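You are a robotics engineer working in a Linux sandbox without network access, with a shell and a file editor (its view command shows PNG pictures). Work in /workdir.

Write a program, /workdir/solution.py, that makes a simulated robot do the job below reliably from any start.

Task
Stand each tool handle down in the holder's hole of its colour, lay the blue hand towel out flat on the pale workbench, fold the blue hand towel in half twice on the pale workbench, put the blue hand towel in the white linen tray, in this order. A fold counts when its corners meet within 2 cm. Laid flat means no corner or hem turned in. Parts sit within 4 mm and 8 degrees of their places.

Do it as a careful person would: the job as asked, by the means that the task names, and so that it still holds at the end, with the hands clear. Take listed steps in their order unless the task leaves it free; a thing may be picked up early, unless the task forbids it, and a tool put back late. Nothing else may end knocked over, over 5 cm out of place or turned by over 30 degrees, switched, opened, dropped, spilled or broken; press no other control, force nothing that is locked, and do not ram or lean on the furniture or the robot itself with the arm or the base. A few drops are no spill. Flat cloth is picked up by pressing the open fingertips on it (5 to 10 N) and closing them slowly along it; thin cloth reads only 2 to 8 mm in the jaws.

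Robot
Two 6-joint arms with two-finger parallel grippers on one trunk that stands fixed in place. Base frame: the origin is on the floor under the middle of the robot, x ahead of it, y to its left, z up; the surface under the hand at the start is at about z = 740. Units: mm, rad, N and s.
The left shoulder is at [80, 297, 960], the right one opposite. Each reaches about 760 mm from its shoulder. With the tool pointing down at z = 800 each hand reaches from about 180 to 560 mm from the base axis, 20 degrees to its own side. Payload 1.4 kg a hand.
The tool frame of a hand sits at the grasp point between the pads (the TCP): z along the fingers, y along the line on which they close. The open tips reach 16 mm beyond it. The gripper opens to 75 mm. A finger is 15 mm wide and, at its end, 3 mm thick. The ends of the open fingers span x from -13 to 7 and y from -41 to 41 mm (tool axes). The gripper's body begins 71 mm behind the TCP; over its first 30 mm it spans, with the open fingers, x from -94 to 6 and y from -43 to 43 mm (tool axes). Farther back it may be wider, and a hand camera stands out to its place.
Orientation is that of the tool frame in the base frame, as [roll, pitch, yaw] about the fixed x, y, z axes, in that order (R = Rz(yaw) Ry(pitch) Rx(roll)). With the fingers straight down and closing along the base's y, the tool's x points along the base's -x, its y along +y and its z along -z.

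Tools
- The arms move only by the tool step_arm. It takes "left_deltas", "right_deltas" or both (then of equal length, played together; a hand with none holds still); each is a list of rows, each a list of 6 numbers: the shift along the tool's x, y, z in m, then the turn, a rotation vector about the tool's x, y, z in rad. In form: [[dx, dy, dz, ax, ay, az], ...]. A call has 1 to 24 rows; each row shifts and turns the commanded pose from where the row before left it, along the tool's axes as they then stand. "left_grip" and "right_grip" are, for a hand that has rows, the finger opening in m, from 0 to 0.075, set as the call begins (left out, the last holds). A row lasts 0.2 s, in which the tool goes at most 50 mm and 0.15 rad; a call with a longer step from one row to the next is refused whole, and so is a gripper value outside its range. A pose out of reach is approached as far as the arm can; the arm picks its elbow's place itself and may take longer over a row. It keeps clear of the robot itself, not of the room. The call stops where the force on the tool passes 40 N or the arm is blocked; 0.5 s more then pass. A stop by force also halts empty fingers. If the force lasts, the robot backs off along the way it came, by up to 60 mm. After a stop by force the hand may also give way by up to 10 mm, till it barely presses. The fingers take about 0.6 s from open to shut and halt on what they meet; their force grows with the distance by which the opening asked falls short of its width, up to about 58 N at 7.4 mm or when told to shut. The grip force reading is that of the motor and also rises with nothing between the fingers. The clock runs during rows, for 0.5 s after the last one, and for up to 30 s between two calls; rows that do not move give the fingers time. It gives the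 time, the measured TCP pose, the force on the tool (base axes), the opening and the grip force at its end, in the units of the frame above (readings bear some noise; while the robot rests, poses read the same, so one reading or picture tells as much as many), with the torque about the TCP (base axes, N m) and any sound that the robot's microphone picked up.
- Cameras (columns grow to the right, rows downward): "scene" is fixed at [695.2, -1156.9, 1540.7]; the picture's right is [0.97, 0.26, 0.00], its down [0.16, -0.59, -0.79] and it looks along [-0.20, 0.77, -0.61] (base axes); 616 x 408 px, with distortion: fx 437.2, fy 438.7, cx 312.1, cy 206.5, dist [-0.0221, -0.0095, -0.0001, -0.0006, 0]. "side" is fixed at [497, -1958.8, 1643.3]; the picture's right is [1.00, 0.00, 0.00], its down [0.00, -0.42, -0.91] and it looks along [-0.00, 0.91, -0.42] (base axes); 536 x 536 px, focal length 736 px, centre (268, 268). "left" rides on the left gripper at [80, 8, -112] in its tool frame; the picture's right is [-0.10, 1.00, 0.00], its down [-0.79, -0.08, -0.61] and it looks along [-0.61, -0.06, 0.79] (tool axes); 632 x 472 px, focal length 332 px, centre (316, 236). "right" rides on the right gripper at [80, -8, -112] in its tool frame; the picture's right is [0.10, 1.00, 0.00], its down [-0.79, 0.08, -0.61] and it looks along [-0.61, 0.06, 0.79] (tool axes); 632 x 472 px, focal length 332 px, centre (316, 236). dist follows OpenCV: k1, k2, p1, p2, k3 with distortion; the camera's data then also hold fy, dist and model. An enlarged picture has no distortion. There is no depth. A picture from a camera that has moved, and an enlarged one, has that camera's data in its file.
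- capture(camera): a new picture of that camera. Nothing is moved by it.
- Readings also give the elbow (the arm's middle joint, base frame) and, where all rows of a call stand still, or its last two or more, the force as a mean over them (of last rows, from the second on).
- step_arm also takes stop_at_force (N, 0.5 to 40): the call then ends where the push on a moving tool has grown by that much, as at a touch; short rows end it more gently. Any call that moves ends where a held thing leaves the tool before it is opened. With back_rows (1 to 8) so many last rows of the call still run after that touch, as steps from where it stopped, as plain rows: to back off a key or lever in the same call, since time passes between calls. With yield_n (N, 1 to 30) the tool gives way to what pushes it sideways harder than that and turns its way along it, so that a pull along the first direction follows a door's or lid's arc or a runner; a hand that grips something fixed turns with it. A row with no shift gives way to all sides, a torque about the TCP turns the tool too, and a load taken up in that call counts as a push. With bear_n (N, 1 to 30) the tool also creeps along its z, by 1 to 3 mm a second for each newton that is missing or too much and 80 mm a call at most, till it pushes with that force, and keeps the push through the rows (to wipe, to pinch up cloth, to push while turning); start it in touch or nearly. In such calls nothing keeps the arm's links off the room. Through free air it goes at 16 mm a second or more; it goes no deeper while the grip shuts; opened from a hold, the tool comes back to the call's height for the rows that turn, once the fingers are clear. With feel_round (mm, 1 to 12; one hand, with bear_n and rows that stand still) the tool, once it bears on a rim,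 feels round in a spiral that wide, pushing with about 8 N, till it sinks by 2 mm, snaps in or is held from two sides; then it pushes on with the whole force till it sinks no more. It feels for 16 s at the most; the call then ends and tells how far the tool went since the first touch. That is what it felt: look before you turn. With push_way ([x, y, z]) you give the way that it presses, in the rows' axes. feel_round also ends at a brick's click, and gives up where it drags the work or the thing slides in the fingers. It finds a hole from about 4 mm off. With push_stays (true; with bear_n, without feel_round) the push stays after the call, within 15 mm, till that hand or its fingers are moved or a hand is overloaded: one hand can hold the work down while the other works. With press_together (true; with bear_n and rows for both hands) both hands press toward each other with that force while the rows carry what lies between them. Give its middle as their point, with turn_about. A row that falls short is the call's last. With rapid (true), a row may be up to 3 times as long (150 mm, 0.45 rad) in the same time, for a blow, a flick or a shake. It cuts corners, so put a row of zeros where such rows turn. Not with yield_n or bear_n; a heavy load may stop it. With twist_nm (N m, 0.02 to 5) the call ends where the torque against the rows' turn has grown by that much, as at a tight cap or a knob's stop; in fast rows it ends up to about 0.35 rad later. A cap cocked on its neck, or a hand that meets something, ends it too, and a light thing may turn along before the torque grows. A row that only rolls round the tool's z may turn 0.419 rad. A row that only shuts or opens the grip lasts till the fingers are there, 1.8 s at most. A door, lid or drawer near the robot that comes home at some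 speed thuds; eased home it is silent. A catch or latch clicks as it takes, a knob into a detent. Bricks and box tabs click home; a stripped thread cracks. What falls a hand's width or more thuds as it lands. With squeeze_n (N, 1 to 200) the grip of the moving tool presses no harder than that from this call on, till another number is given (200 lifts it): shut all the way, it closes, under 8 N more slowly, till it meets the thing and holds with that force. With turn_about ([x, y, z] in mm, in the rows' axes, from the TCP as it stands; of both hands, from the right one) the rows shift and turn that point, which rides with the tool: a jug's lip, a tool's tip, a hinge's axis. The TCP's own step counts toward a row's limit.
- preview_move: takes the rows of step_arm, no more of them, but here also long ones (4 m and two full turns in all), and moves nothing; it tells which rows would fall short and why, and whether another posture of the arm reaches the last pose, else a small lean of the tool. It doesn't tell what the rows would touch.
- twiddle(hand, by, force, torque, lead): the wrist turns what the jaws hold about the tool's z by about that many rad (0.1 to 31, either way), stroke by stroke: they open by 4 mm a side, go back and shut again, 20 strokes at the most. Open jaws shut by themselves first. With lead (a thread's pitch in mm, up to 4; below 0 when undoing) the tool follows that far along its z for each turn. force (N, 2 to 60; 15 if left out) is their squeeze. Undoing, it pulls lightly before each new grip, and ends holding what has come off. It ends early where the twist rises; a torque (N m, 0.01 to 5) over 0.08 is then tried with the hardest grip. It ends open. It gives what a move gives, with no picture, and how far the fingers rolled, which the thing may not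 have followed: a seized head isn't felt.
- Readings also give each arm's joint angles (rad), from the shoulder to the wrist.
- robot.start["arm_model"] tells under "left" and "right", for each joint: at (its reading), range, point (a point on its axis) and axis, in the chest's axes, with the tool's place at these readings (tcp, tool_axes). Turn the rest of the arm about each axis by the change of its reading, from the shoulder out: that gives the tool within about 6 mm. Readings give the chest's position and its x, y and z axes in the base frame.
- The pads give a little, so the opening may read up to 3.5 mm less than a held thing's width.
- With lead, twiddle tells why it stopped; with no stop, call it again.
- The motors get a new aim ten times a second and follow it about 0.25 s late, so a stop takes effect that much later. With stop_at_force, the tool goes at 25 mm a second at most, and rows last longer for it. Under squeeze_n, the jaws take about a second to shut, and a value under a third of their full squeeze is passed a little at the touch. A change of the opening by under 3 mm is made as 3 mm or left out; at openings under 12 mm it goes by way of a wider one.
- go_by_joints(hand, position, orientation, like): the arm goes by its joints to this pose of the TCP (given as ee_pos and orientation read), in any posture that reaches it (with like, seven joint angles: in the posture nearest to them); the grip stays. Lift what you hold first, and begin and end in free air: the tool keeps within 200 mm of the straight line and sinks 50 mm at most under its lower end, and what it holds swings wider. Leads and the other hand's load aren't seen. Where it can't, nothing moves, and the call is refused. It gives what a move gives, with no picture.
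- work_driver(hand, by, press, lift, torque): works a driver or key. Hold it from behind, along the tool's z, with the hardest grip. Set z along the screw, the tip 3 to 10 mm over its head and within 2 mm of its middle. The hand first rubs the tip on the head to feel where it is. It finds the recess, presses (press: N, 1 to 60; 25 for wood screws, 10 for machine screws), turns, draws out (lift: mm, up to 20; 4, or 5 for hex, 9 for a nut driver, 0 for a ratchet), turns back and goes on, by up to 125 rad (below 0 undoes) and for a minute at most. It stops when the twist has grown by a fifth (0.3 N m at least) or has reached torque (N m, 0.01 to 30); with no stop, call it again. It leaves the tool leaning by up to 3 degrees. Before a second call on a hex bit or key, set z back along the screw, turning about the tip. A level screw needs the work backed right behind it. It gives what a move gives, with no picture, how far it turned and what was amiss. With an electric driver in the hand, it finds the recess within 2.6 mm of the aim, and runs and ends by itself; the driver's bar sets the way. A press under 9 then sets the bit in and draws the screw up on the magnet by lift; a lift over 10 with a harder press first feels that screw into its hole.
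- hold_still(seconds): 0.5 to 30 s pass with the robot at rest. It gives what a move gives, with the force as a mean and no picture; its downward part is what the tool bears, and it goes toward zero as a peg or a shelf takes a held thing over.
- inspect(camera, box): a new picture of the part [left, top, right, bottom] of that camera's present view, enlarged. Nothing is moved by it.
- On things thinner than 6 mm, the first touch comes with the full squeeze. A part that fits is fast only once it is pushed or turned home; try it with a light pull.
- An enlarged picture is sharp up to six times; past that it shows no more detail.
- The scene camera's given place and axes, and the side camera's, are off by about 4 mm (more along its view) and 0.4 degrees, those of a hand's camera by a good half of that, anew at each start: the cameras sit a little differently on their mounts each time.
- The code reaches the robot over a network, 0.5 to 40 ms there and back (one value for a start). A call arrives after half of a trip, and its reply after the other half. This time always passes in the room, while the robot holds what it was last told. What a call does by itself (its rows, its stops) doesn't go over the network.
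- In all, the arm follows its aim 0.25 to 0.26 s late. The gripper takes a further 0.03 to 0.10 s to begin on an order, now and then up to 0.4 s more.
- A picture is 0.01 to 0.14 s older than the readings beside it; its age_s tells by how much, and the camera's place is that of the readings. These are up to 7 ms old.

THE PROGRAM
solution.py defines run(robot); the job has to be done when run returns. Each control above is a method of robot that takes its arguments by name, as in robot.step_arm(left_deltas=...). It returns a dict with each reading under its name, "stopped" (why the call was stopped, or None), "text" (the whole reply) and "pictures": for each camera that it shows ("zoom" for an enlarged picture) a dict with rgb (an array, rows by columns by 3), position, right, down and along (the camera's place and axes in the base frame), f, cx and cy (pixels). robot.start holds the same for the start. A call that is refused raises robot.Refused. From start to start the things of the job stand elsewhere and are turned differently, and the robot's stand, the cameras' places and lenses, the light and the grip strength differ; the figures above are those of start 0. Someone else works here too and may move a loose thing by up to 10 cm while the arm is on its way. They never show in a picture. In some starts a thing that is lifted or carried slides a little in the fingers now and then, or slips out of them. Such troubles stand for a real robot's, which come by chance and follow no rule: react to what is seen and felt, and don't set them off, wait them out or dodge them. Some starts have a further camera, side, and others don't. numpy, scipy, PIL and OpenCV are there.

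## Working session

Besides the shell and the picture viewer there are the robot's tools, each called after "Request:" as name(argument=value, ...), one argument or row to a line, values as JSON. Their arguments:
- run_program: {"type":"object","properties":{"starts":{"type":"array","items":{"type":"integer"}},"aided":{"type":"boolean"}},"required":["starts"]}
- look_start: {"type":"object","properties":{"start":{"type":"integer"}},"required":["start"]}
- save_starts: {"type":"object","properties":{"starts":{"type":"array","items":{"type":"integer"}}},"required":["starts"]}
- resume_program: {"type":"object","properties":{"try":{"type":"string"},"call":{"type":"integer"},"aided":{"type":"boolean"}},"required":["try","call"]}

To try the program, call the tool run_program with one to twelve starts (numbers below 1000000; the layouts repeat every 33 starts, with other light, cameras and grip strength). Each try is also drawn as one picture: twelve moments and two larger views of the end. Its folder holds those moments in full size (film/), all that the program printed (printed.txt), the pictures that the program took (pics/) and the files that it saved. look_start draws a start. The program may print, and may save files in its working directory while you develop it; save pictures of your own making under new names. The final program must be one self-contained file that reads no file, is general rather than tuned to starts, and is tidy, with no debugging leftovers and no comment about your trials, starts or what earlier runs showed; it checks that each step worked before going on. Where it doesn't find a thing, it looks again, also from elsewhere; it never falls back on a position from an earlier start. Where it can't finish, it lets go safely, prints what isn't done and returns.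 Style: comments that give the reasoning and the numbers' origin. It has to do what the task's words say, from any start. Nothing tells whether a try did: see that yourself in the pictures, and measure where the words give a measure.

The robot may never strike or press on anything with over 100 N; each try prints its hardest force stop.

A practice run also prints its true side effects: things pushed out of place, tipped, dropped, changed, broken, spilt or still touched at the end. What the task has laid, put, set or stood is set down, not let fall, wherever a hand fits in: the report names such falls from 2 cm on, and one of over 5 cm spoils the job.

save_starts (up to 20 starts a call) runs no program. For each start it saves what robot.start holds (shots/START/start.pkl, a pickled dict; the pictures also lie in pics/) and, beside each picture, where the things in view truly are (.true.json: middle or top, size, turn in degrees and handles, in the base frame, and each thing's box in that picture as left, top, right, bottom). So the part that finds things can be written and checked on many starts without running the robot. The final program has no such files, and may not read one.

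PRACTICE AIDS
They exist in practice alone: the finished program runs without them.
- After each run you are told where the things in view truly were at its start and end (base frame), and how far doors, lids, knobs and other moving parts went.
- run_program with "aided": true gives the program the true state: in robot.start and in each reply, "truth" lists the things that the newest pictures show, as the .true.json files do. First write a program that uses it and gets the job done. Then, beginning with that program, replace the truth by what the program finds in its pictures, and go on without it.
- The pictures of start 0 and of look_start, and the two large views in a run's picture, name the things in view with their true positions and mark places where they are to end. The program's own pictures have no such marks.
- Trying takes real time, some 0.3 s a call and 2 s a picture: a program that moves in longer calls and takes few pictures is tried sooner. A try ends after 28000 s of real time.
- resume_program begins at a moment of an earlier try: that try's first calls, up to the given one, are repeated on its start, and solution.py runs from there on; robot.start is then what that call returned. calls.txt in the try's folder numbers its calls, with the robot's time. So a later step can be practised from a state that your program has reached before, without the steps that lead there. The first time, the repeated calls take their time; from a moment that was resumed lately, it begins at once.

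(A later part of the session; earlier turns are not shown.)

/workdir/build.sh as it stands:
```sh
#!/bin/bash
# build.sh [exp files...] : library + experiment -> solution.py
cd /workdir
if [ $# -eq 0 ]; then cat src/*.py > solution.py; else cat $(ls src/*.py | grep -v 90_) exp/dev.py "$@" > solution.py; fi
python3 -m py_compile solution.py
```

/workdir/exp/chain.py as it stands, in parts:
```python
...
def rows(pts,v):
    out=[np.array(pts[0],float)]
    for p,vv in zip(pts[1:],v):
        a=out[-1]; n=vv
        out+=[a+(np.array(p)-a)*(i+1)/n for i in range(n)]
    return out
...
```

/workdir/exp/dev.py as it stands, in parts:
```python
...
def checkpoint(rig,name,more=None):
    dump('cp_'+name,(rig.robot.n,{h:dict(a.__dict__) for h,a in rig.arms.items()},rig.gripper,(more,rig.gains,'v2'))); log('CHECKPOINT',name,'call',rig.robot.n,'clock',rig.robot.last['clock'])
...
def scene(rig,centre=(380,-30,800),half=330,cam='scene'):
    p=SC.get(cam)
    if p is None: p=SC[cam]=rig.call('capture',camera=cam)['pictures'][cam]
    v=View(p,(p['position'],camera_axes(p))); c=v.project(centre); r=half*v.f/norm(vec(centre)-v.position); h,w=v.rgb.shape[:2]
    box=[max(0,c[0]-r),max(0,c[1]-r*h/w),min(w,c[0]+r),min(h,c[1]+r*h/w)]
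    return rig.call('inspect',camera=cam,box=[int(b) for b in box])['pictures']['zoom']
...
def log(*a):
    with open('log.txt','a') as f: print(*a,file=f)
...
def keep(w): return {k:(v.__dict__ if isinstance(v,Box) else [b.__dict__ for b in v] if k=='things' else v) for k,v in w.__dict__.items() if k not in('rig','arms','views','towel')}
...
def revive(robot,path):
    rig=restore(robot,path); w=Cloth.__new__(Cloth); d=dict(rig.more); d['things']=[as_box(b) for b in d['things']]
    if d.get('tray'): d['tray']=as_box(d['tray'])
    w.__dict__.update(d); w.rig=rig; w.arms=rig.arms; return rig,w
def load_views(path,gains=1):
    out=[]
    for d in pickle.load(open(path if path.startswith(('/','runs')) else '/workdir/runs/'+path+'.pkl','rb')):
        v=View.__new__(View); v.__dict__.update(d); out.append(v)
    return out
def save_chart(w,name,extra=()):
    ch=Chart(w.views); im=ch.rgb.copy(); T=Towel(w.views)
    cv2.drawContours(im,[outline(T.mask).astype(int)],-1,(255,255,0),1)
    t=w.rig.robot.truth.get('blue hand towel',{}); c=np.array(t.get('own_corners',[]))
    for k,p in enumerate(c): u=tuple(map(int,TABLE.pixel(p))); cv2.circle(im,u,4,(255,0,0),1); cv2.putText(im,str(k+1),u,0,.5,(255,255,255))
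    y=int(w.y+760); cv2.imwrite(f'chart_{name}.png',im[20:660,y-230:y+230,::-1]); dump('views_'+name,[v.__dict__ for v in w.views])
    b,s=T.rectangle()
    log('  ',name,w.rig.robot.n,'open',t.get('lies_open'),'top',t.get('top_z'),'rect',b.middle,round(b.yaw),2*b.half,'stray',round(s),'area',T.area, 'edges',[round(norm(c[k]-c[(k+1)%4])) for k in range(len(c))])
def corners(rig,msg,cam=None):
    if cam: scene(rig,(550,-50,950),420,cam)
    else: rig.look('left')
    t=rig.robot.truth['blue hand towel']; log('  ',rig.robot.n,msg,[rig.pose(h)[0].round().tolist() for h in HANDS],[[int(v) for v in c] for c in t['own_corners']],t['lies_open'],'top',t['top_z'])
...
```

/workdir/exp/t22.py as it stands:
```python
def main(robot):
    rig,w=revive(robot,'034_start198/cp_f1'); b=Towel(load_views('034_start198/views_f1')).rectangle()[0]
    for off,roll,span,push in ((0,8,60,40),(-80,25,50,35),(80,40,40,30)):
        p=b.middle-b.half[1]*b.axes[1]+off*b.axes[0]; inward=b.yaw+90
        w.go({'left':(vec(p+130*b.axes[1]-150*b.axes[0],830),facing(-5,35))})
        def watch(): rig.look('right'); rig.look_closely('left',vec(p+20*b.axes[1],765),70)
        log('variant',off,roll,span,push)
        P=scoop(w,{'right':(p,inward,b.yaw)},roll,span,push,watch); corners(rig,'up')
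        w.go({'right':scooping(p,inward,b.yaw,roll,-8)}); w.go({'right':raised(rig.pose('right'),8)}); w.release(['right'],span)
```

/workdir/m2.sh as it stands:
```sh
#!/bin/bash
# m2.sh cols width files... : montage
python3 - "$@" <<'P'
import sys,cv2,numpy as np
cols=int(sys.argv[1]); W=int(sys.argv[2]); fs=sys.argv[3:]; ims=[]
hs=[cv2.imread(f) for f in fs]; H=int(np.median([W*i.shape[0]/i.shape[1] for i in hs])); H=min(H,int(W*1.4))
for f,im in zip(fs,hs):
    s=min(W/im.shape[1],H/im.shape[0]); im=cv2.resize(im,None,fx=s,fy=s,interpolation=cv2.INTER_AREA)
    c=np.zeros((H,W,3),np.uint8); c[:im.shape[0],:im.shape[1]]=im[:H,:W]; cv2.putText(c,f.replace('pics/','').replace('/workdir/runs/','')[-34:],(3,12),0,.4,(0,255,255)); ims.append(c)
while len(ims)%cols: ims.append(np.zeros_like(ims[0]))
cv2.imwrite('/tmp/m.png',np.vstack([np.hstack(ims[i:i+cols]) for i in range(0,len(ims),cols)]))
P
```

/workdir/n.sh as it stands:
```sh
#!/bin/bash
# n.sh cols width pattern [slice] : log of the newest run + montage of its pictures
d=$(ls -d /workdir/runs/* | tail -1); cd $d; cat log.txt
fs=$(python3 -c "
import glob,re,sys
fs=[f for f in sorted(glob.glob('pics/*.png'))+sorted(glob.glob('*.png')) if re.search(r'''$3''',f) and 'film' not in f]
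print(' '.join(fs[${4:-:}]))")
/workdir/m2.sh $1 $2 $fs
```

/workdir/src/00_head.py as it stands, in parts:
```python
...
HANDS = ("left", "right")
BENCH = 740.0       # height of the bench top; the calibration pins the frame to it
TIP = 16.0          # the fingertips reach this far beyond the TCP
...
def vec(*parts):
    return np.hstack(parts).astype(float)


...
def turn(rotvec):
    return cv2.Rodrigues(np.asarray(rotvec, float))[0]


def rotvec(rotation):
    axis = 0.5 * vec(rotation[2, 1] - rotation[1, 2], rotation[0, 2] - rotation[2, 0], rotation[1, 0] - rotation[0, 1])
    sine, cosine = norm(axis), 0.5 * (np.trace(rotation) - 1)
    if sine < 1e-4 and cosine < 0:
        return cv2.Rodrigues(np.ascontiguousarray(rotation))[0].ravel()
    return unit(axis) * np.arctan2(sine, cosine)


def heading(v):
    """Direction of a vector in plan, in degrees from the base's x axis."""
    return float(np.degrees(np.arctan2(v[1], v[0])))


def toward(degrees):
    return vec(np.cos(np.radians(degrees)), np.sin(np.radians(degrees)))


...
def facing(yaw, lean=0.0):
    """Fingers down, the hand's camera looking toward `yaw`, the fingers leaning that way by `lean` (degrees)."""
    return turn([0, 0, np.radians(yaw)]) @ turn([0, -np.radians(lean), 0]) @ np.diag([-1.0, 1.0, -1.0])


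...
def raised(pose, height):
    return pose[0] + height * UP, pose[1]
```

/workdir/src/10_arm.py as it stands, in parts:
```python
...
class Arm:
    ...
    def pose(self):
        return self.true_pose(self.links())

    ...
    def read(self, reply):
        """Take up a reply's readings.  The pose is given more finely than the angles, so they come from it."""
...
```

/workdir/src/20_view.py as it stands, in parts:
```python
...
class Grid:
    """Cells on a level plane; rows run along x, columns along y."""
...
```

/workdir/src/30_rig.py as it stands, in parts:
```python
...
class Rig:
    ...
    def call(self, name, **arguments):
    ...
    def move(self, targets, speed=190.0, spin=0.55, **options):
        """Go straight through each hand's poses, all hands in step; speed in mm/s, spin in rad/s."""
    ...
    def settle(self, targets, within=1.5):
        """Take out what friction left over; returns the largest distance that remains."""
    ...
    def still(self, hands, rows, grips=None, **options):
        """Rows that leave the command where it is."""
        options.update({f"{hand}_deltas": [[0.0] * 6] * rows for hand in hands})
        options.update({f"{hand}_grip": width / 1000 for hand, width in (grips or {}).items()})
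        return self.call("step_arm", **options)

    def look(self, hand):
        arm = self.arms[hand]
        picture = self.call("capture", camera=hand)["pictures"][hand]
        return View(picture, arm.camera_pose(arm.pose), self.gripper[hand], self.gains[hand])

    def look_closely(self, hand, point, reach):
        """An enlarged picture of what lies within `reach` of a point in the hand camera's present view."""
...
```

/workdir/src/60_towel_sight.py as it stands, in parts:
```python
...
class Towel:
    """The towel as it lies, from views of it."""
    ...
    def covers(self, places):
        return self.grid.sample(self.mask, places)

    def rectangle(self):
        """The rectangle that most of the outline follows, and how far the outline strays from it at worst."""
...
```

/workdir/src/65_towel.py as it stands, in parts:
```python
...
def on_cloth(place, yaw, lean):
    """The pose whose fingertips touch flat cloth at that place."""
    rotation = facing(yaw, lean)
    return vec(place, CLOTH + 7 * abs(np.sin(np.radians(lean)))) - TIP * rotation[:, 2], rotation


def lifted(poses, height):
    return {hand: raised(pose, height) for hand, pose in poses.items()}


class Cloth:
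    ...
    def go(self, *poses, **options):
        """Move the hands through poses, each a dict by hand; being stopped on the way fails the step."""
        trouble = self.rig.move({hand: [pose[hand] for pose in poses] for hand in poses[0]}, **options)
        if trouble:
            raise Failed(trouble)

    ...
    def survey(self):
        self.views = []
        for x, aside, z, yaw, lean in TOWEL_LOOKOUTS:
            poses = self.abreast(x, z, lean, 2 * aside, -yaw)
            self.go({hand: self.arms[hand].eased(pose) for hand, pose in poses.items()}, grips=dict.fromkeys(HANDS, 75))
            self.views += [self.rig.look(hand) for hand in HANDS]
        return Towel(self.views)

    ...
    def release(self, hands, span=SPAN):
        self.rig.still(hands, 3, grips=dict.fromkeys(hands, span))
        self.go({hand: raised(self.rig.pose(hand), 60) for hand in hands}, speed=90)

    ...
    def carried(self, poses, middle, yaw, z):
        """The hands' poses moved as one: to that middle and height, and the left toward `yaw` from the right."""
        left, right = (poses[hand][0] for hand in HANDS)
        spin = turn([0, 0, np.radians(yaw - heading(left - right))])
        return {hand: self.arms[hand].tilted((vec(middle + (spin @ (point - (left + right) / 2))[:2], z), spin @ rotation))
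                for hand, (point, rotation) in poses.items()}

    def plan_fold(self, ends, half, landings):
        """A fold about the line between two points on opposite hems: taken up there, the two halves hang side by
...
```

View /tmp/m.png

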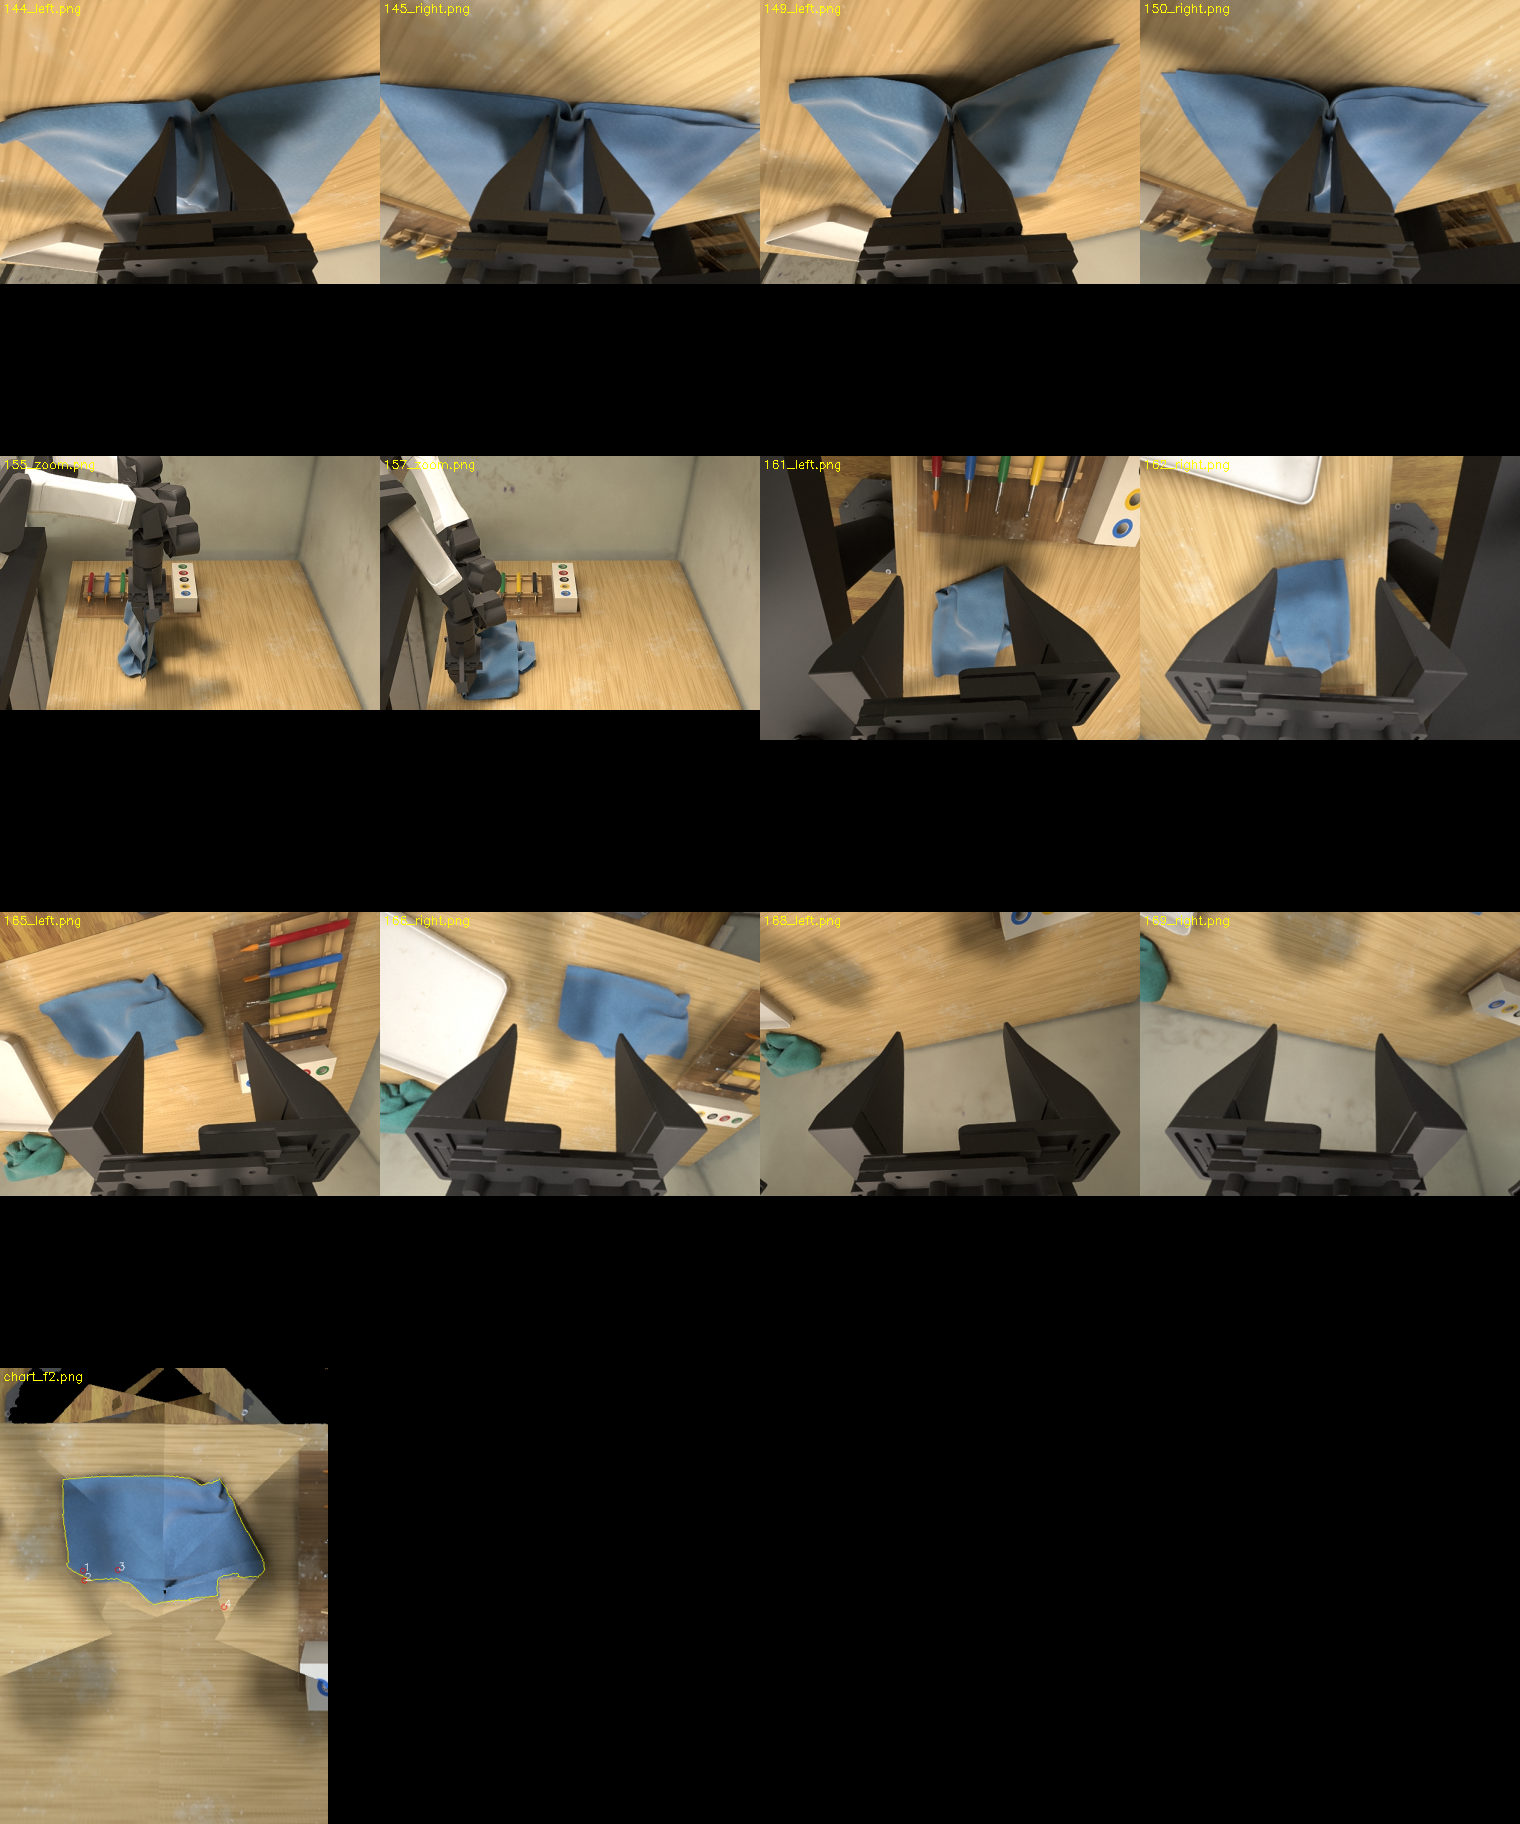

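```bash
cd /workdir && sed -i 's|^d=|rm -f /tmp/m.png; d=|' n.sh && python3 - <<'E'
s=open('exp/t22.py').read()
s=s.replace("w.go({'left':(vec(p+130*b.axes[1]-150*b.axes[0],830),facing(-5,35))})","w.go({'left':(vec(330,230,950),facing(-20,20))})")
s=s.replace("rig.look_closely('left',vec(p+20*b.axes[1],765),70)","scene(rig,vec(p,765),130)")
open('exp/t22.py','w').write(s)
E
./build.sh exp/scoop.py exp/t22.py
```

```text
(no output)
```

Request:
resume_program(
  try="034_start198",
  call=108,
  aided=true,
)

```text
start 198: the program ran to its end; ended at 154 s after 25 calls; force stops 0; side effects: none; picture: runs/037_start198/film.png
truly, at the start (base frame, mm): clay tool holder middle [562.0, 240.0, 771.0], turned -90.0 degrees; red round brush middle [302.0, 245.0, 767.0], turned 135.0 degrees; blue flat brush middle [347.0, 246.0, 767.0], turned 135.0 degrees; green loop tool middle [392.0, 243.0, 767.0], turned 134.0 degrees; yellow ball tool middle [437.0, 245.0, 767.0], turned 139.0 degrees; black paddle tool middle [482.0, 244.0, 767.0], turned 137.0 degrees; blue hand towel middle [421.0, -159.0, 757.0], its own corners [[488.0, -135.0, 741.0], [516.0, -221.0, 789.0], [389.0, -273.0, 741.0], [226.0, -81.0, 734.0]], 35% lying open; pale workbench top [582.0, -150.0, 740.0], turned -90.0 degrees; kit tray top [469.0, -439.0, 744.0], turned -109.0 degrees; tool rest middle [392.0, 274.0, 757.0], turned -90.0 degrees; tool board middle [437.0, 240.0, 744.0], turned -90.0 degrees
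truly, at the end (base frame, mm): clay tool holder middle [562.0, 240.0, 771.0], turned -90.0 degrees; red round brush middle [302.0, 245.0, 767.0], turned 135.0 degrees; blue flat brush middle [347.0, 246.0, 767.0], turned 135.0 degrees; green loop tool middle [392.0, 243.0, 767.0], turned 134.0 degrees; yellow ball tool middle [437.0, 245.0, 767.0], turned 139.0 degrees; black paddle tool middle [482.0, 244.0, 767.0], turned 137.0 degrees; blue hand towel middle [433.0, -73.0, 742.0], its own corners [[617.0, -60.0, 742.0], [399.0, -251.0, 745.0], [411.0, -250.0, 750.0], [620.0, -53.0, 741.0]], 50% lying open; pale workbench top [582.0, -150.0, 740.0], turned -90.0 degrees; kit tray top [469.0, -439.0, 744.0], turned -109.0 degrees; tool rest middle [392.0, 274.0, 757.0], turned -90.0 degrees; tool board middle [437.0, 240.0, 744.0], turned -90.0 degrees; white linen tray middle [469.0, -439.0, 755.0], turned -109.0 degrees
EXC OutOfReach("the right hand can't reach [ 513. -153.  826.]") [('main', 1509), ('release', 1247), ('go', 1202), ('move', 403), ('follow', 364), ('commands', 225), ('solve', 180), ('invert', 174)]
```

```bash
cd /workdir && ./n.sh 6 310 'right|zoom' 1:
```

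```text
variant 0 8 60 40
  at [array([3.3, 1.9, 1.5])]
  share 0.25 [(array([ 9. , -1.7,  1. ]), 44.8, array([6.7, 1.4, 5.6]))]
  share 0.5 [(array([13.9, -5.1,  0.7]), 29.9, array([ 2.7, -1.5,  5. ]))]
  share 0.75 [(array([18.1, -8.5,  1.6]), 14.1, array([ 7. , -0.4,  7.2]))]
  share 1 [(array([21.4, -8.9,  4.9]), 6.4, array([ 9.6, -0.5,  6.8]))]
  held [1.9]
   130 up [[328.0, 232.0, 949.0], [456.0, -120.0, 780.0]] [[593, -72, 743], [407, -241, 743], [417, -241, 746], [600, -67, 741]] 0.45 top 774.0
```

View /tmp/m.png

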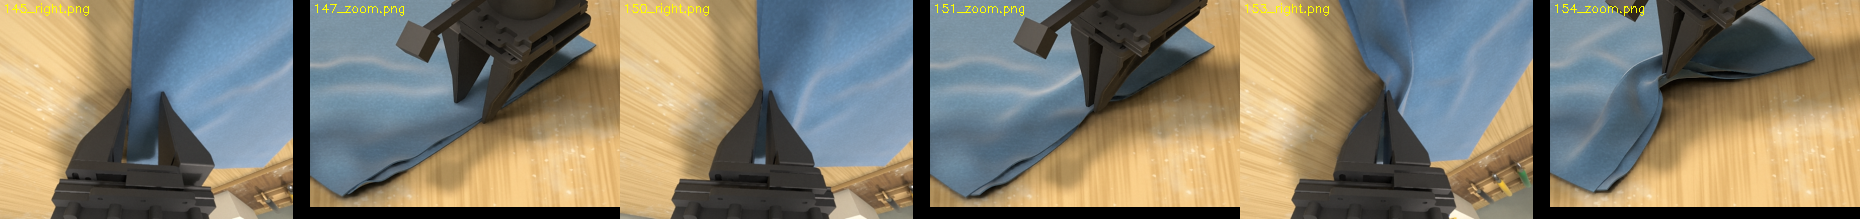

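```bash
cd /workdir && python3 - <<'E'
import cv2,numpy as np
d='runs/037_start198/pics/'
a=[cv2.imread(d+f) for f in('151_zoom.png','154_zoom.png','153_right.png')]
print([x.shape for x in a])
def crop(i,cx,cy,w): 
    H,W=i.shape[:2]; x,y,r=int(cx*W),int(cy*H),int(w*W/2); return cv2.resize(i[max(0,y-r):y+r,x-r:x+r],(480,480),interpolation=cv2.INTER_CUBIC)
cv2.imwrite('/tmp/m.png',np.hstack([crop(a[0],.55,.5,.35),crop(a[1],.42,.42,.4),crop(a[2],.5,.4,.35)]))
E
```

```text
[(411, 616, 3), (411, 616, 3), (472, 632, 3)]
```

View /tmp/m.png

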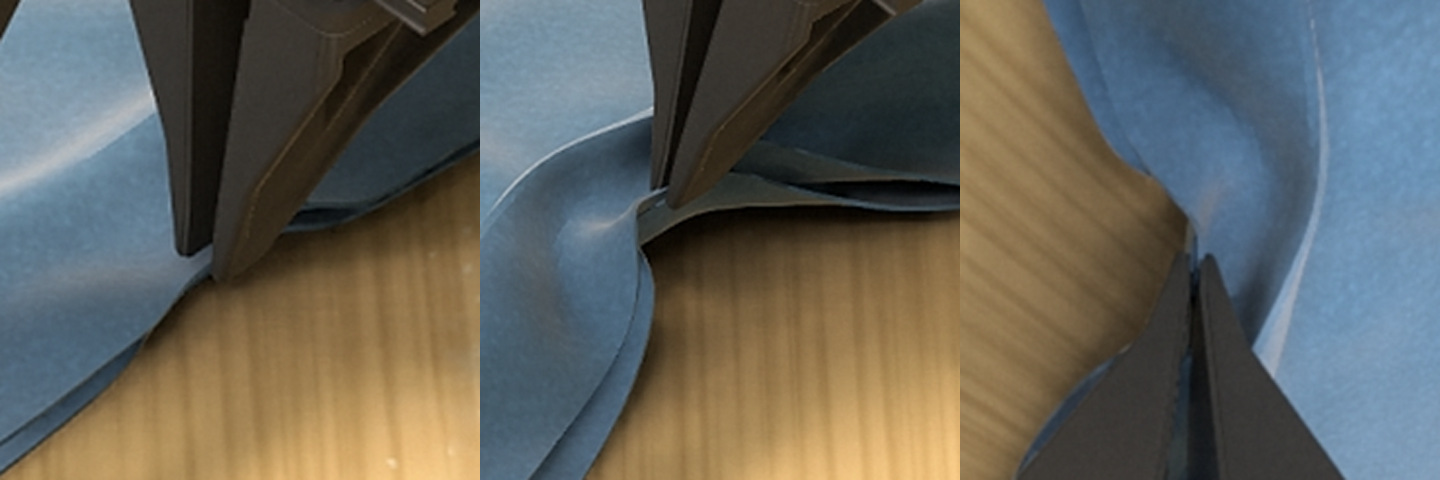

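```bash
cd /workdir && cat > exp/scoop.py <<'E'
def scooping(place, inward, yaw, roll, opening, lean=0):
    """outer fingertip on the bench at place"""
    R=turn(np.radians(roll)*vec(toward(inward-90),0))@facing(yaw,lean)
    out=R[:,1]*(-1 if R[:2,1]@toward(inward)>0 else 1)
    return vec(place,BENCH+7*abs(np.sin(np.radians(lean)))+3*np.sin(np.radians(max(roll,0))))-TIP*R[:,2]-out*opening/2,R
def scoop(w,spots,steps,watch=None,force=5,lean=0,looks=()):
    """spots: hand -> (hem point, inward, yaw); steps: (outer finger past the hem, opening, roll)"""
    rig=w.rig
    def at(along,opening,roll): return {h:scooping(p+along*toward(i),i,yaw,roll,opening,lean) for h,(p,i,yaw) in spots.items()}
    P=at(*steps[0])
    w.go(lifted(P,50),grips=dict.fromkeys(P,steps[0][1])); w.go(lifted(P,12),speed=90); rig.settle(lifted(P,12),2.0); w.go(lifted(P,2),speed=50)
    rig.still(P,5,bear_n=force); log('  at',[(rig.pose(h)[0]-P[h][0]) for h in P])
    for k,s in enumerate(steps[1:]):
        Q=at(*s); rows={}
        for h in P:
            d=Q[h][0]-P[h][0]; d[:2]+=0.6*(P[h][0]-rig.pose(h)[0])[:2]
            rows[f'{h}_deltas']=[list(vec(P[h][1].T@d/3000,rotvec(P[h][1].T@Q[h][1])/3))]*3
        rig.call('step_arm',**rows,**{f'{h}_grip':s[1]/1000 for h in P},bear_n=force); P=Q
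        log('  ',s,[(rig.pose(h)[0]-P[h][0],w.arms[h].opening,w.arms[h].force) for h in P])
        if watch and k+1 in looks: watch()
    for h in P: w.arms[h].command=w.arms[h].q.copy()
    for _ in range(2):
        if not rig.move(lifted(P,70),speed=90): break
    if watch: watch()
    log('  held',[w.arms[h].opening for h in P],[(rig.pose(h)[0]-P[h][0]) for h in P]); return P
def zoom(rig,p,half=70): scene(rig,vec(p[:2],765),half)
E
cat > exp/t22.py <<'E'
def main(robot):
    rig,w=revive(robot,'034_start198/cp_f1'); b=Towel(load_views('034_start198/views_f1')).rectangle()[0]
    w.go({'left':(vec(330,230,950),facing(-20,20))})
    for off,force,steps in ((0,8,[(-6,64,2),(2,48,2),(10,32,3),(18,16,3),(26,0,3)]),
                 (-90,4,[(-6,70,10),(10,70,10),(25,70,15),(40,60,25),(45,30,25),(45,0,25)]),
                 (-40,4,[(-6,40,30),(10,40,30),(25,40,30),(40,40,30),(45,20,30),(45,0,30)])):
        p=b.middle-b.half[1]*b.axes[1]+off*b.axes[0]; inward=b.yaw+90
        def watch(): zoom(rig,p+20*b.axes[1])
        log('variant',off)
        P=scoop(w,{'right':(p,inward,b.yaw)},steps,watch,force,10,(2,3,4)); corners(rig,'up')
        w.go({'right':raised(scooping(p,inward,b.yaw,10,0,10),8)}); rig.still(['right'],3,grips={'right':50}); w.go({'right':raised(scooping(p,inward,b.yaw,10,0,15),50)})
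E
./build.sh exp/scoop.py exp/t22.py
```

```text
(no output)
```

Request:
resume_program(
  try="034_start198",
  call=108,
  aided=true,
)

```text
start 198: the program ran to its end; ended at 196 s after 60 calls; force stops 0; side effects: none; picture: runs/038_start198/film.png
truly, at the start (base frame, mm): clay tool holder middle [562.0, 240.0, 771.0], turned -90.0 degrees; red round brush middle [302.0, 245.0, 767.0], turned 135.0 degrees; blue flat brush middle [347.0, 246.0, 767.0], turned 135.0 degrees; green loop tool middle [392.0, 243.0, 767.0], turned 134.0 degrees; yellow ball tool middle [437.0, 245.0, 767.0], turned 139.0 degrees; black paddle tool middle [482.0, 244.0, 767.0], turned 137.0 degrees; blue hand towel middle [421.0, -159.0, 757.0], its own corners [[488.0, -135.0, 741.0], [516.0, -221.0, 789.0], [389.0, -273.0, 741.0], [226.0, -81.0, 734.0]], 35% lying open; pale workbench top [582.0, -150.0, 740.0], turned -90.0 degrees; kit tray top [469.0, -439.0, 744.0], turned -109.0 degrees; tool rest middle [392.0, 274.0, 757.0], turned -90.0 degrees; tool board middle [437.0, 240.0, 744.0], turned -90.0 degrees
truly, at the end (base frame, mm): clay tool holder middle [562.0, 240.0, 771.0], turned -90.0 degrees; red round brush middle [302.0, 245.0, 767.0], turned 135.0 degrees; blue flat brush middle [347.0, 246.0, 767.0], turned 135.0 degrees; green loop tool middle [392.0, 243.0, 767.0], turned 134.0 degrees; yellow ball tool middle [437.0, 245.0, 767.0], turned 139.0 degrees; black paddle tool middle [482.0, 244.0, 767.0], turned 137.0 degrees; blue hand towel middle [464.0, -147.0, 747.0], its own corners [[623.0, -84.0, 741.0], [454.0, -278.0, 741.0], [424.0, -270.0, 741.0], [611.0, -73.0, 741.0]], 37% lying open; pale workbench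 top [582.0, -150.0, 740.0], turned -90.0 degrees; kit tray top [469.0, -439.0, 744.0], turned -109.0 degrees; tool rest middle [392.0, 274.0, 757.0], turned -90.0 degrees; tool board middle [437.0, 240.0, 744.0], turned -90.0 degrees; white linen tray middle [469.0, -439.0, 755.0], turned -109.0 degrees
```

```bash
cd /workdir && ./n.sh 4 400 'zoom'
```

```text
variant 0
  at [array([-1.1, -0.1,  1. ])]
   (2, 48, 2) [(array([1.3, 1.3, 0.4]), 47.8, array([-5.5, -3. ,  9.1]))]
   (10, 32, 3) [(array([0.2, 3.6, 0. ]), 32.2, array([-4.8, -0.4,  9.3]))]
   (18, 16, 3) [(array([4. , 2.3, 0.3]), 16.3, array([-4.2, -1. ,  8.9]))]
   (26, 0, 3) [(array([6.6, 2.6, 0.7]), 7.2, array([ 1.3,  0.9, 11.1]))]
  held [3.2] [array([-7.7, -3.1, 36.6])]
   127 up [[328.0, 231.0, 948.0], [472.0, -146.0, 794.0]] [[594, -93, 741], [424, -257, 748], [430, -254, 749], [603, -84, 741]] 0.44 top 798.0
variant -90
  at [array([-1.3,  0.3,  4. ])]
   (10, 70, 10) [(array([ 9.1, -7.8,  2.6]), 69.8, array([ 3.6, -0.8,  6.9]))]
   (25, 70, 15) [(array([13.1, -8. ,  0.8]), 69.8, array([ 3.5, -2.4,  6.3]))]
   (40, 60, 25) [(array([-1.7,  7.7,  2.2]), 59.8, array([ 1.9, -0.3,  4.7]))]
   (45, 30, 25) [(array([-10.2,  10.5,   2.6]), 29.8, array([-3.3,  1. ,  4.3]))]
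   (45, 0, 25) [(array([-16.3,  11.4,   3.1]), 2.7, array([-3.6,  2.4,  5.1]))]
  held [2.6] [array([  3.7, -10.1,  54.5])]
   147 up [[328.0, 232.0, 948.0], [409.0, -206.0, 811.0]] [[626, -100, 741], [410, -242, 766], [397, -236, 761], [627, -80, 741]] 0.41 top 813.0
variant -40
  at [array([4.3, 1. , 2.6])]
   (10, 40, 30) [(array([6.5, 0.8, 2.6]), 40.0, array([ 6.3, -1.8,  6.1]))]
   (25, 40, 30) [(array([4.6, 1.4, 1.9]), 40.0, array([ 6. , -2.3,  6.3]))]
   (40, 40, 30) [(array([4.2, 1.3, 1.9]), 40.0, array([ 5.7, -1.5,  6.6]))]
   (45, 20, 30) [(array([-3.1,  4.3,  2.8]), 20.2, array([ 2.2, -1.3,  6.5]))]
   (45, 0, 30) [(array([-7.4, 10.4,  7.2]), 4.2, array([ 1.5, -0.6,  5.9]))]
  held [4.0] [array([-6.6, -4.5, 46.2])]
   165 up [[327.0, 232.0, 948.0], [436.0, -166.0, 803.0]] [[605, -104, 741], [447, -244, 741], [411, -232, 741], [600, -88, 742]] 0.33 top 807.0
```

View /tmp/m.png

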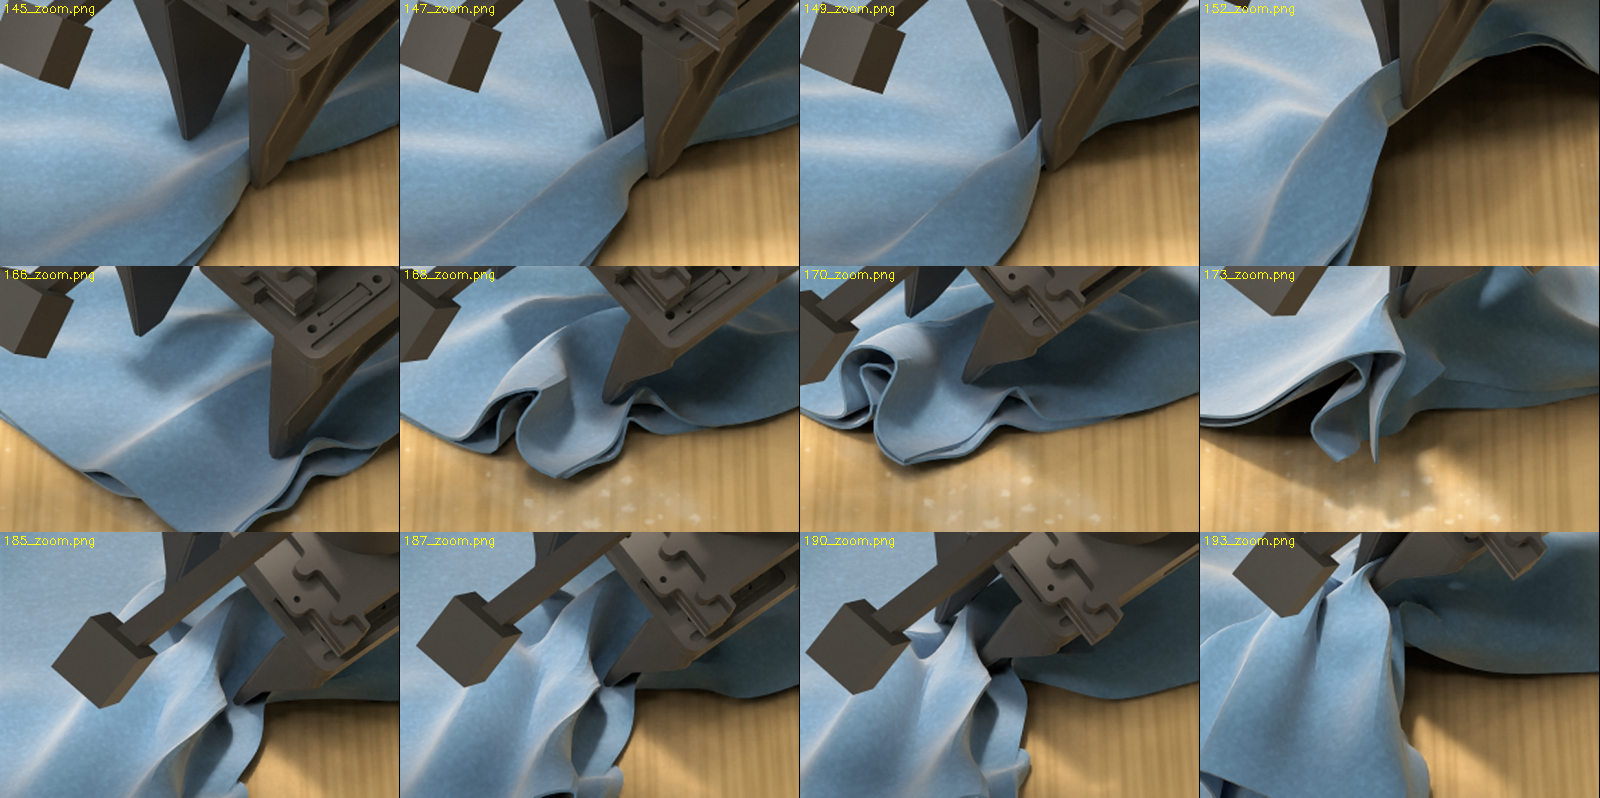

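```bash
cd /workdir && python3 - <<'E'
import cv2,numpy as np
d='runs/035_start198/pics/'
a=[cv2.imread(d+f) for f in('145_right.png','150_right.png','144_left.png')]
def crop(i,cx,cy,w): 
    H,W=i.shape[:2]; x,y,r=int(cx*W),int(cy*H),int(w*W/2); return cv2.resize(i[max(0,y-r):y+r,x-r:x+r],(480,480),interpolation=cv2.INTER_CUBIC)
cv2.imwrite('/tmp/m.png',np.hstack([crop(x,.5,.45,.3) for x in a]))
E
```

```text
(no output)
```

View /tmp/m.png

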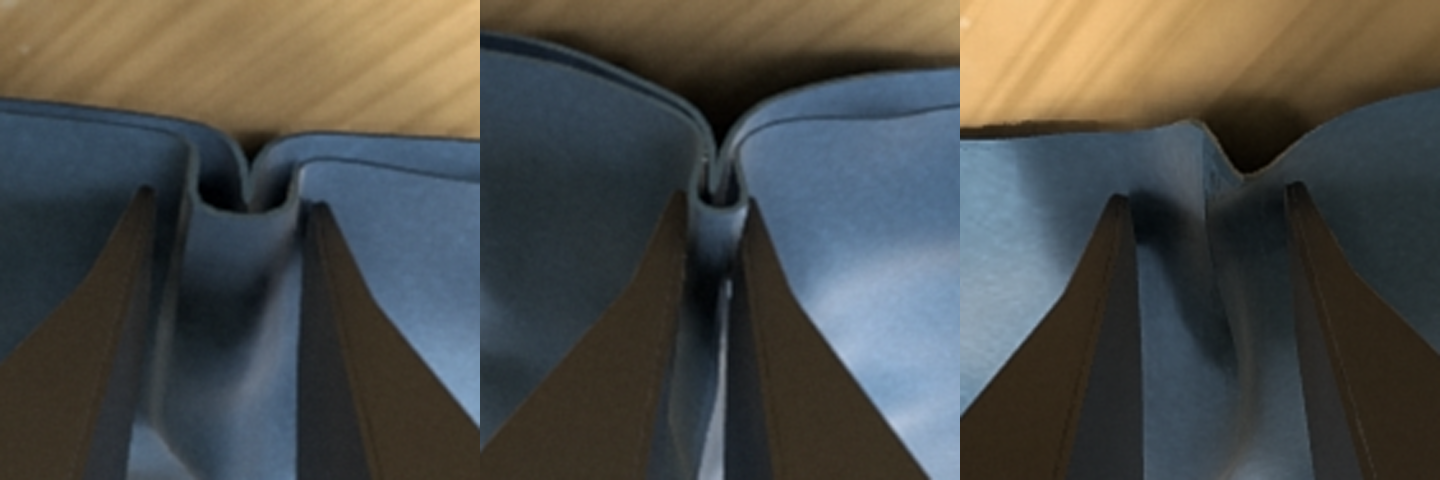

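```bash
cd /workdir && cat > exp/fold0.py <<'E'
def pinch_try(self, poses, spans, force=7, ok=(1.4,6.5)):
    todo=dict(poses); rig=self.rig
    self.go(lifted(poses, 50), grips=dict.fromkeys(poses, spans[0]))
    for span in spans:
        self.go(lifted(todo, 12), speed=90, grips=dict.fromkeys(todo, span))
        rig.settle(lifted(todo, 12), 2.0)
        self.go(lifted(todo, 2), speed=50)
        rig.still(todo, 5, bear_n=force)
        for k,share in enumerate((0.67,0.35,0)):
            rig.still(todo, 3, grips=dict.fromkeys(todo, share * span), bear_n=force)
        log('  span',span,[(h,rig.pose(h)[0]-poses[h][0],self.arms[h].opening) for h in todo]); [rig.look(h) for h in todo]
        good={h:p for h,p in todo.items() if ok[0]<self.arms[h].opening<ok[1]}
        todo={h:p for h,p in todo.items() if h not in good}
        if not todo: break
        for share in (0.35,0.67,1): rig.still(todo, 3, grips=dict.fromkeys(todo, share * span), bear_n=force)
        rig.move(lifted(todo,35),speed=90)
    for _ in range(2):
        if not rig.move(lifted(poses, 50), speed=90):
            break
    return [hand for hand in poses if self.arms[hand].opening > 1.4]
def look_corners(w,name):
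    T=w.survey(); save_chart(w,name); c=np.array(w.rig.robot.truth['blue hand towel']['own_corners']); log(c.tolist())
    checkpoint(w.rig,name,keep(w)); return T
def do_fold(w,ends,half,landings,spans):
    t=time.time(); pinch,path=w.plan_fold(ends,half,landings); log('planned',time.time()-t,[[(p[h][0].round().tolist(),round(heading(-p[h][1][:,0])),round(np.degrees(np.arccos(-p[h][1][2,2])))) for h in HANDS] for p in (pinch,path[1],path[-1])])
    held=pinch_try(w,pinch,spans); log(held,[a.opening for a in w.arms.values()]); assert len(held)==2
    w.go(*path[:2],speed=130); w.rig.still(HANDS,5); corners(w.rig,'hang','side' if 0 else 'scene'); log([a.opening for a in w.arms.values()])
    w.go(*path[2:],speed=110); corners(w.rig,'down','scene'); w.release(HANDS,spans[0])
E
sed -i 's/,54)/,(42,64,50))/' exp/t21.py; ./build.sh exp/fold0.py exp/t21.py
```

```text
(no output)
```

Request:
resume_program(
  try="034_start198",
  call=108,
  aided=true,
)

```text
start 198: the program ran to its end; ended at 173 s after 30 calls; force stops 0; side effects: none; picture: runs/039_start198/film.png
truly, at the start (base frame, mm): clay tool holder middle [562.0, 240.0, 771.0], turned -90.0 degrees; red round brush middle [302.0, 245.0, 767.0], turned 135.0 degrees; blue flat brush middle [347.0, 246.0, 767.0], turned 135.0 degrees; green loop tool middle [392.0, 243.0, 767.0], turned 134.0 degrees; yellow ball tool middle [437.0, 245.0, 767.0], turned 139.0 degrees; black paddle tool middle [482.0, 244.0, 767.0], turned 137.0 degrees; blue hand towel middle [421.0, -159.0, 757.0], its own corners [[488.0, -135.0, 741.0], [516.0, -221.0, 789.0], [389.0, -273.0, 741.0], [226.0, -81.0, 734.0]], 35% lying open; pale workbench top [582.0, -150.0, 740.0], turned -90.0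 degrees; kit tray top [469.0, -439.0, 744.0], turned -109.0 degrees; tool rest middle [392.0, 274.0, 757.0], turned -90.0 degrees; tool board middle [437.0, 240.0, 744.0], turned -90.0 degrees
truly, at the end (base frame, mm): clay tool holder middle [562.0, 240.0, 771.0], turned -90.0 degrees; red round brush middle [302.0, 245.0, 767.0], turned 135.0 degrees; blue flat brush middle [347.0, 246.0, 767.0], turned 135.0 degrees; green loop tool middle [392.0, 243.0, 767.0], turned 134.0 degrees; yellow ball tool middle [437.0, 245.0, 767.0], turned 139.0 degrees; black paddle tool middle [482.0, 244.0, 767.0], turned 137.0 degrees; blue hand towel middle [387.0, -41.0, 751.0], its own corners [[451.0, -202.0, 741.0], [426.0, -179.0, 741.0], [329.0, -46.0, 741.0], [495.0, 15.0, 741.0]], 32% lying open; pale workbench top [582.0, -150.0, 740.0], turned -90.0 degrees; kit tray top [469.0, -439.0, 744.0], turned -109.0 degrees; tool board middle [437.0, 240.0, 744.0], turned -90.0 degrees; tool rest middle [392.0, 274.0, 757.0], turned -90.0 degrees; white linen tray middle [469.0, -439.0, 755.0], turned -109.0 degrees
```

```bash
cd /workdir && ./n.sh 4 400 'left|right|zoom|chart' 1:-3
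```

```text
[417.6 -74.6] 43.99123643446123 [147.2 116.8]
planned 1.2357492446899414 [[([347.0, -1.0, 759.0], -46, 12), ([489.0, -148.0, 759.0], 134, 12)], [([442.0, 13.0, 933.0], -90, 12), ([442.0, -191.0, 933.0], 90, 12)], [([302.0, 13.0, 764.0], -90, 12), ([302.0, -191.0, 764.0], 90, 12)]]
  span 42 [('left', array([ 2.6, -3. , -1.2]), 3.8), ('right', array([1.1, 4.6, 0.8]), 2.1)]
['left', 'right'] [1.9, 2.1]
   125 hang [[441.0, 12.0, 931.0], [438.0, -190.0, 929.0]] [[446, -193, 778], [436, -184, 779], [339, -43, 753], [495, 15, 741]] 0.17 top 927.0
[1.9, 2.1]
   127 down [[302.0, 9.0, 767.0], [301.0, -192.0, 762.0]] [[443, -204, 741], [422, -181, 741], [328, -45, 741], [495, 15, 741]] 0.32 top 787.0
   f2 138 open 0.32 top 783.0 rect [365.4 -68.8] 88 [275.3 157.5] stray 34 area 43591.0 edges [34, 165, 177, 221]
[[451.0, -202.0, 741.0], [426.0, -179.0, 741.0], [329.0, -46.0, 741.0], [495.0, 15.0, 741.0]]
CHECKPOINT f2 call 138 clock 173.0
```

View /tmp/m.png

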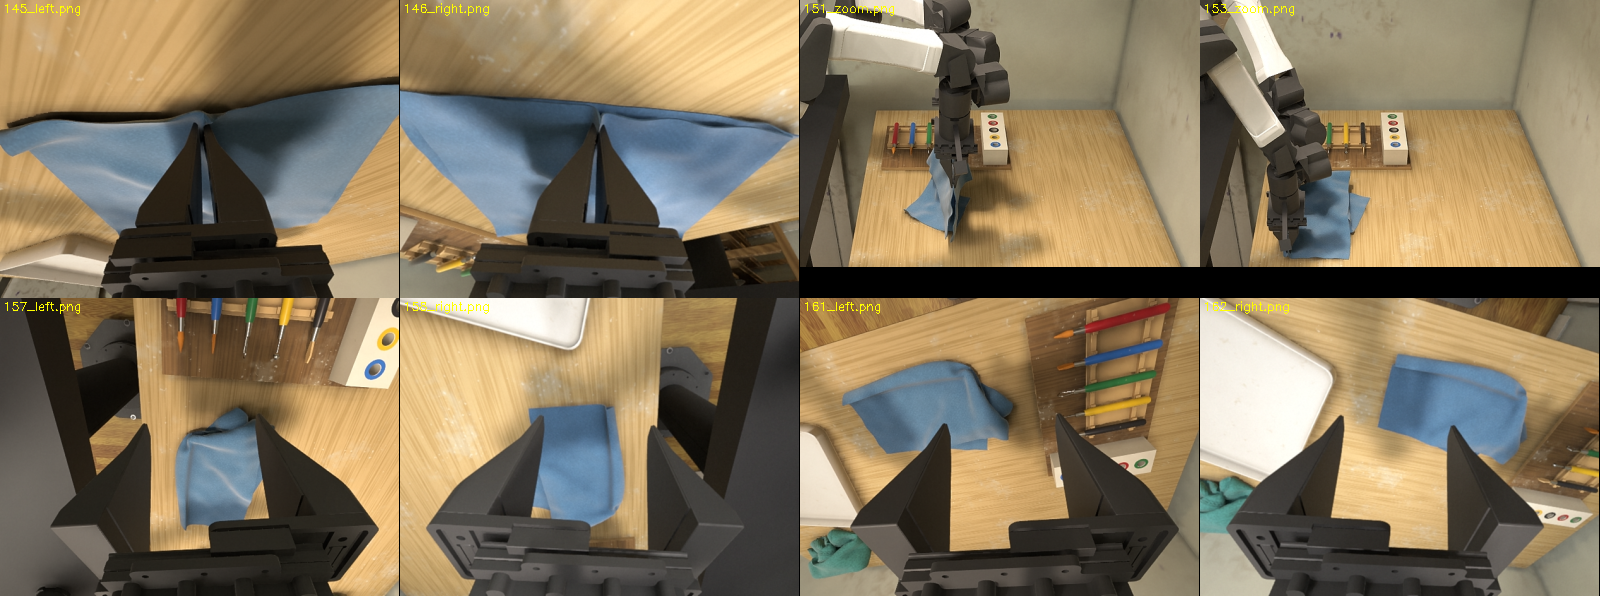

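```bash
cd /workdir && cat > exp/t23.py <<'E'
def hem(w,h,p,inward):
    T=Towel([w.rig.look(h)],Grid(p-80,p+80,0.5)); s=np.arange(-70,70,.5)
    pts=p+s[:,None]*toward(inward); return pts[np.argmax(T.covers(pts))]
def main(robot):
    rig,w=revive(robot,'034_start198/cp_f1'); b=Towel(load_views('034_start198/views_f1')).rectangle()[0]
    w.go({'left':(vec(300,100,900),facing(-46,12))})
    p=b.middle-b.half[1]*b.axes[1]; inward=b.yaw+90
    w.go({'right':raised(scooping(p-6*b.axes[1],inward,b.yaw,3,56,10),60)},grips={'right':75}); p2=hem(w,'right',p,inward); log(p,p2)
    P=scoop(w,{'right':(p2,inward,b.yaw)},[(-6,56,3.5),(3,38,3.5),(12,20,4),(22,0,4)],None,8,10,lift=0)
    q=b.middle+b.half[1]*b.axes[1]
    w.go({'left':raised(on_cloth(q-30*b.axes[1],-46,12),60)},grips={'left':75}); q2=hem(w,'left',q,inward+180); log(q,q2)
    P['left']=on_cloth(q2-16*b.axes[1],-46,12)
    pinch_try(w,{'left':P['left']},(50,64),lift=20)
    rig.move(lifted(P,50),speed=90); [rig.look(h) for h in HANDS]; log([a.opening for a in w.arms.values()])
    half=148; middle=vec(w.edge+150,w.y-30); way=toward(0); top=BENCH+half+45; l,r=P['left'][0],P['right'][0]
    path=[w.carried(P,(l+r)[:2]/2,heading(l-r),top)]+[w.carried(P,middle+a*way,90,z) for a,z in ((half / 2, top), (half / 2, top - 25), (half / 2 - 45, top - 60), (25 - half / 2, BENCH + 50),(8 - half / 2, BENCH + 24))]
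    w.go(*path[:2],speed=130); w.rig.still(HANDS,5); corners(w.rig,'hang'); zoom(rig,middle+70*way,200); log([a.opening for a in w.arms.values()],[rig.pose(h)[0]-path[1][h][0] for h in HANDS])
    w.go(*path[2:],speed=110); corners(w.rig,'down'); zoom(rig,middle,200); w.release(HANDS,50)
    look_corners(w,'f2')
E
python3 - <<'E'
s=open('exp/scoop.py').read()
s=s.replace("looks=()):","looks=(),lift=70):").replace("    for _ in range(2):\n        if not rig.move(lifted(P,70),speed=90): break","    for _ in range(2):\n        if not rig.move(lifted(P,lift+25),speed=90): break")
open('exp/scoop.py','w').write(s)
s=open('exp/fold0.py').read()
s=s.replace("ok=(1.4,6.5)):","ok=(1.4,6.5),lift=50):").replace("if not rig.move(lifted(poses, 50), speed=90):","if not rig.move(lifted(poses, lift), speed=90):")
open('exp/fold0.py','w').write(s)
E
./build.sh exp/fold0.py exp/scoop.py exp/t23.py
```

```text
(no output)
```

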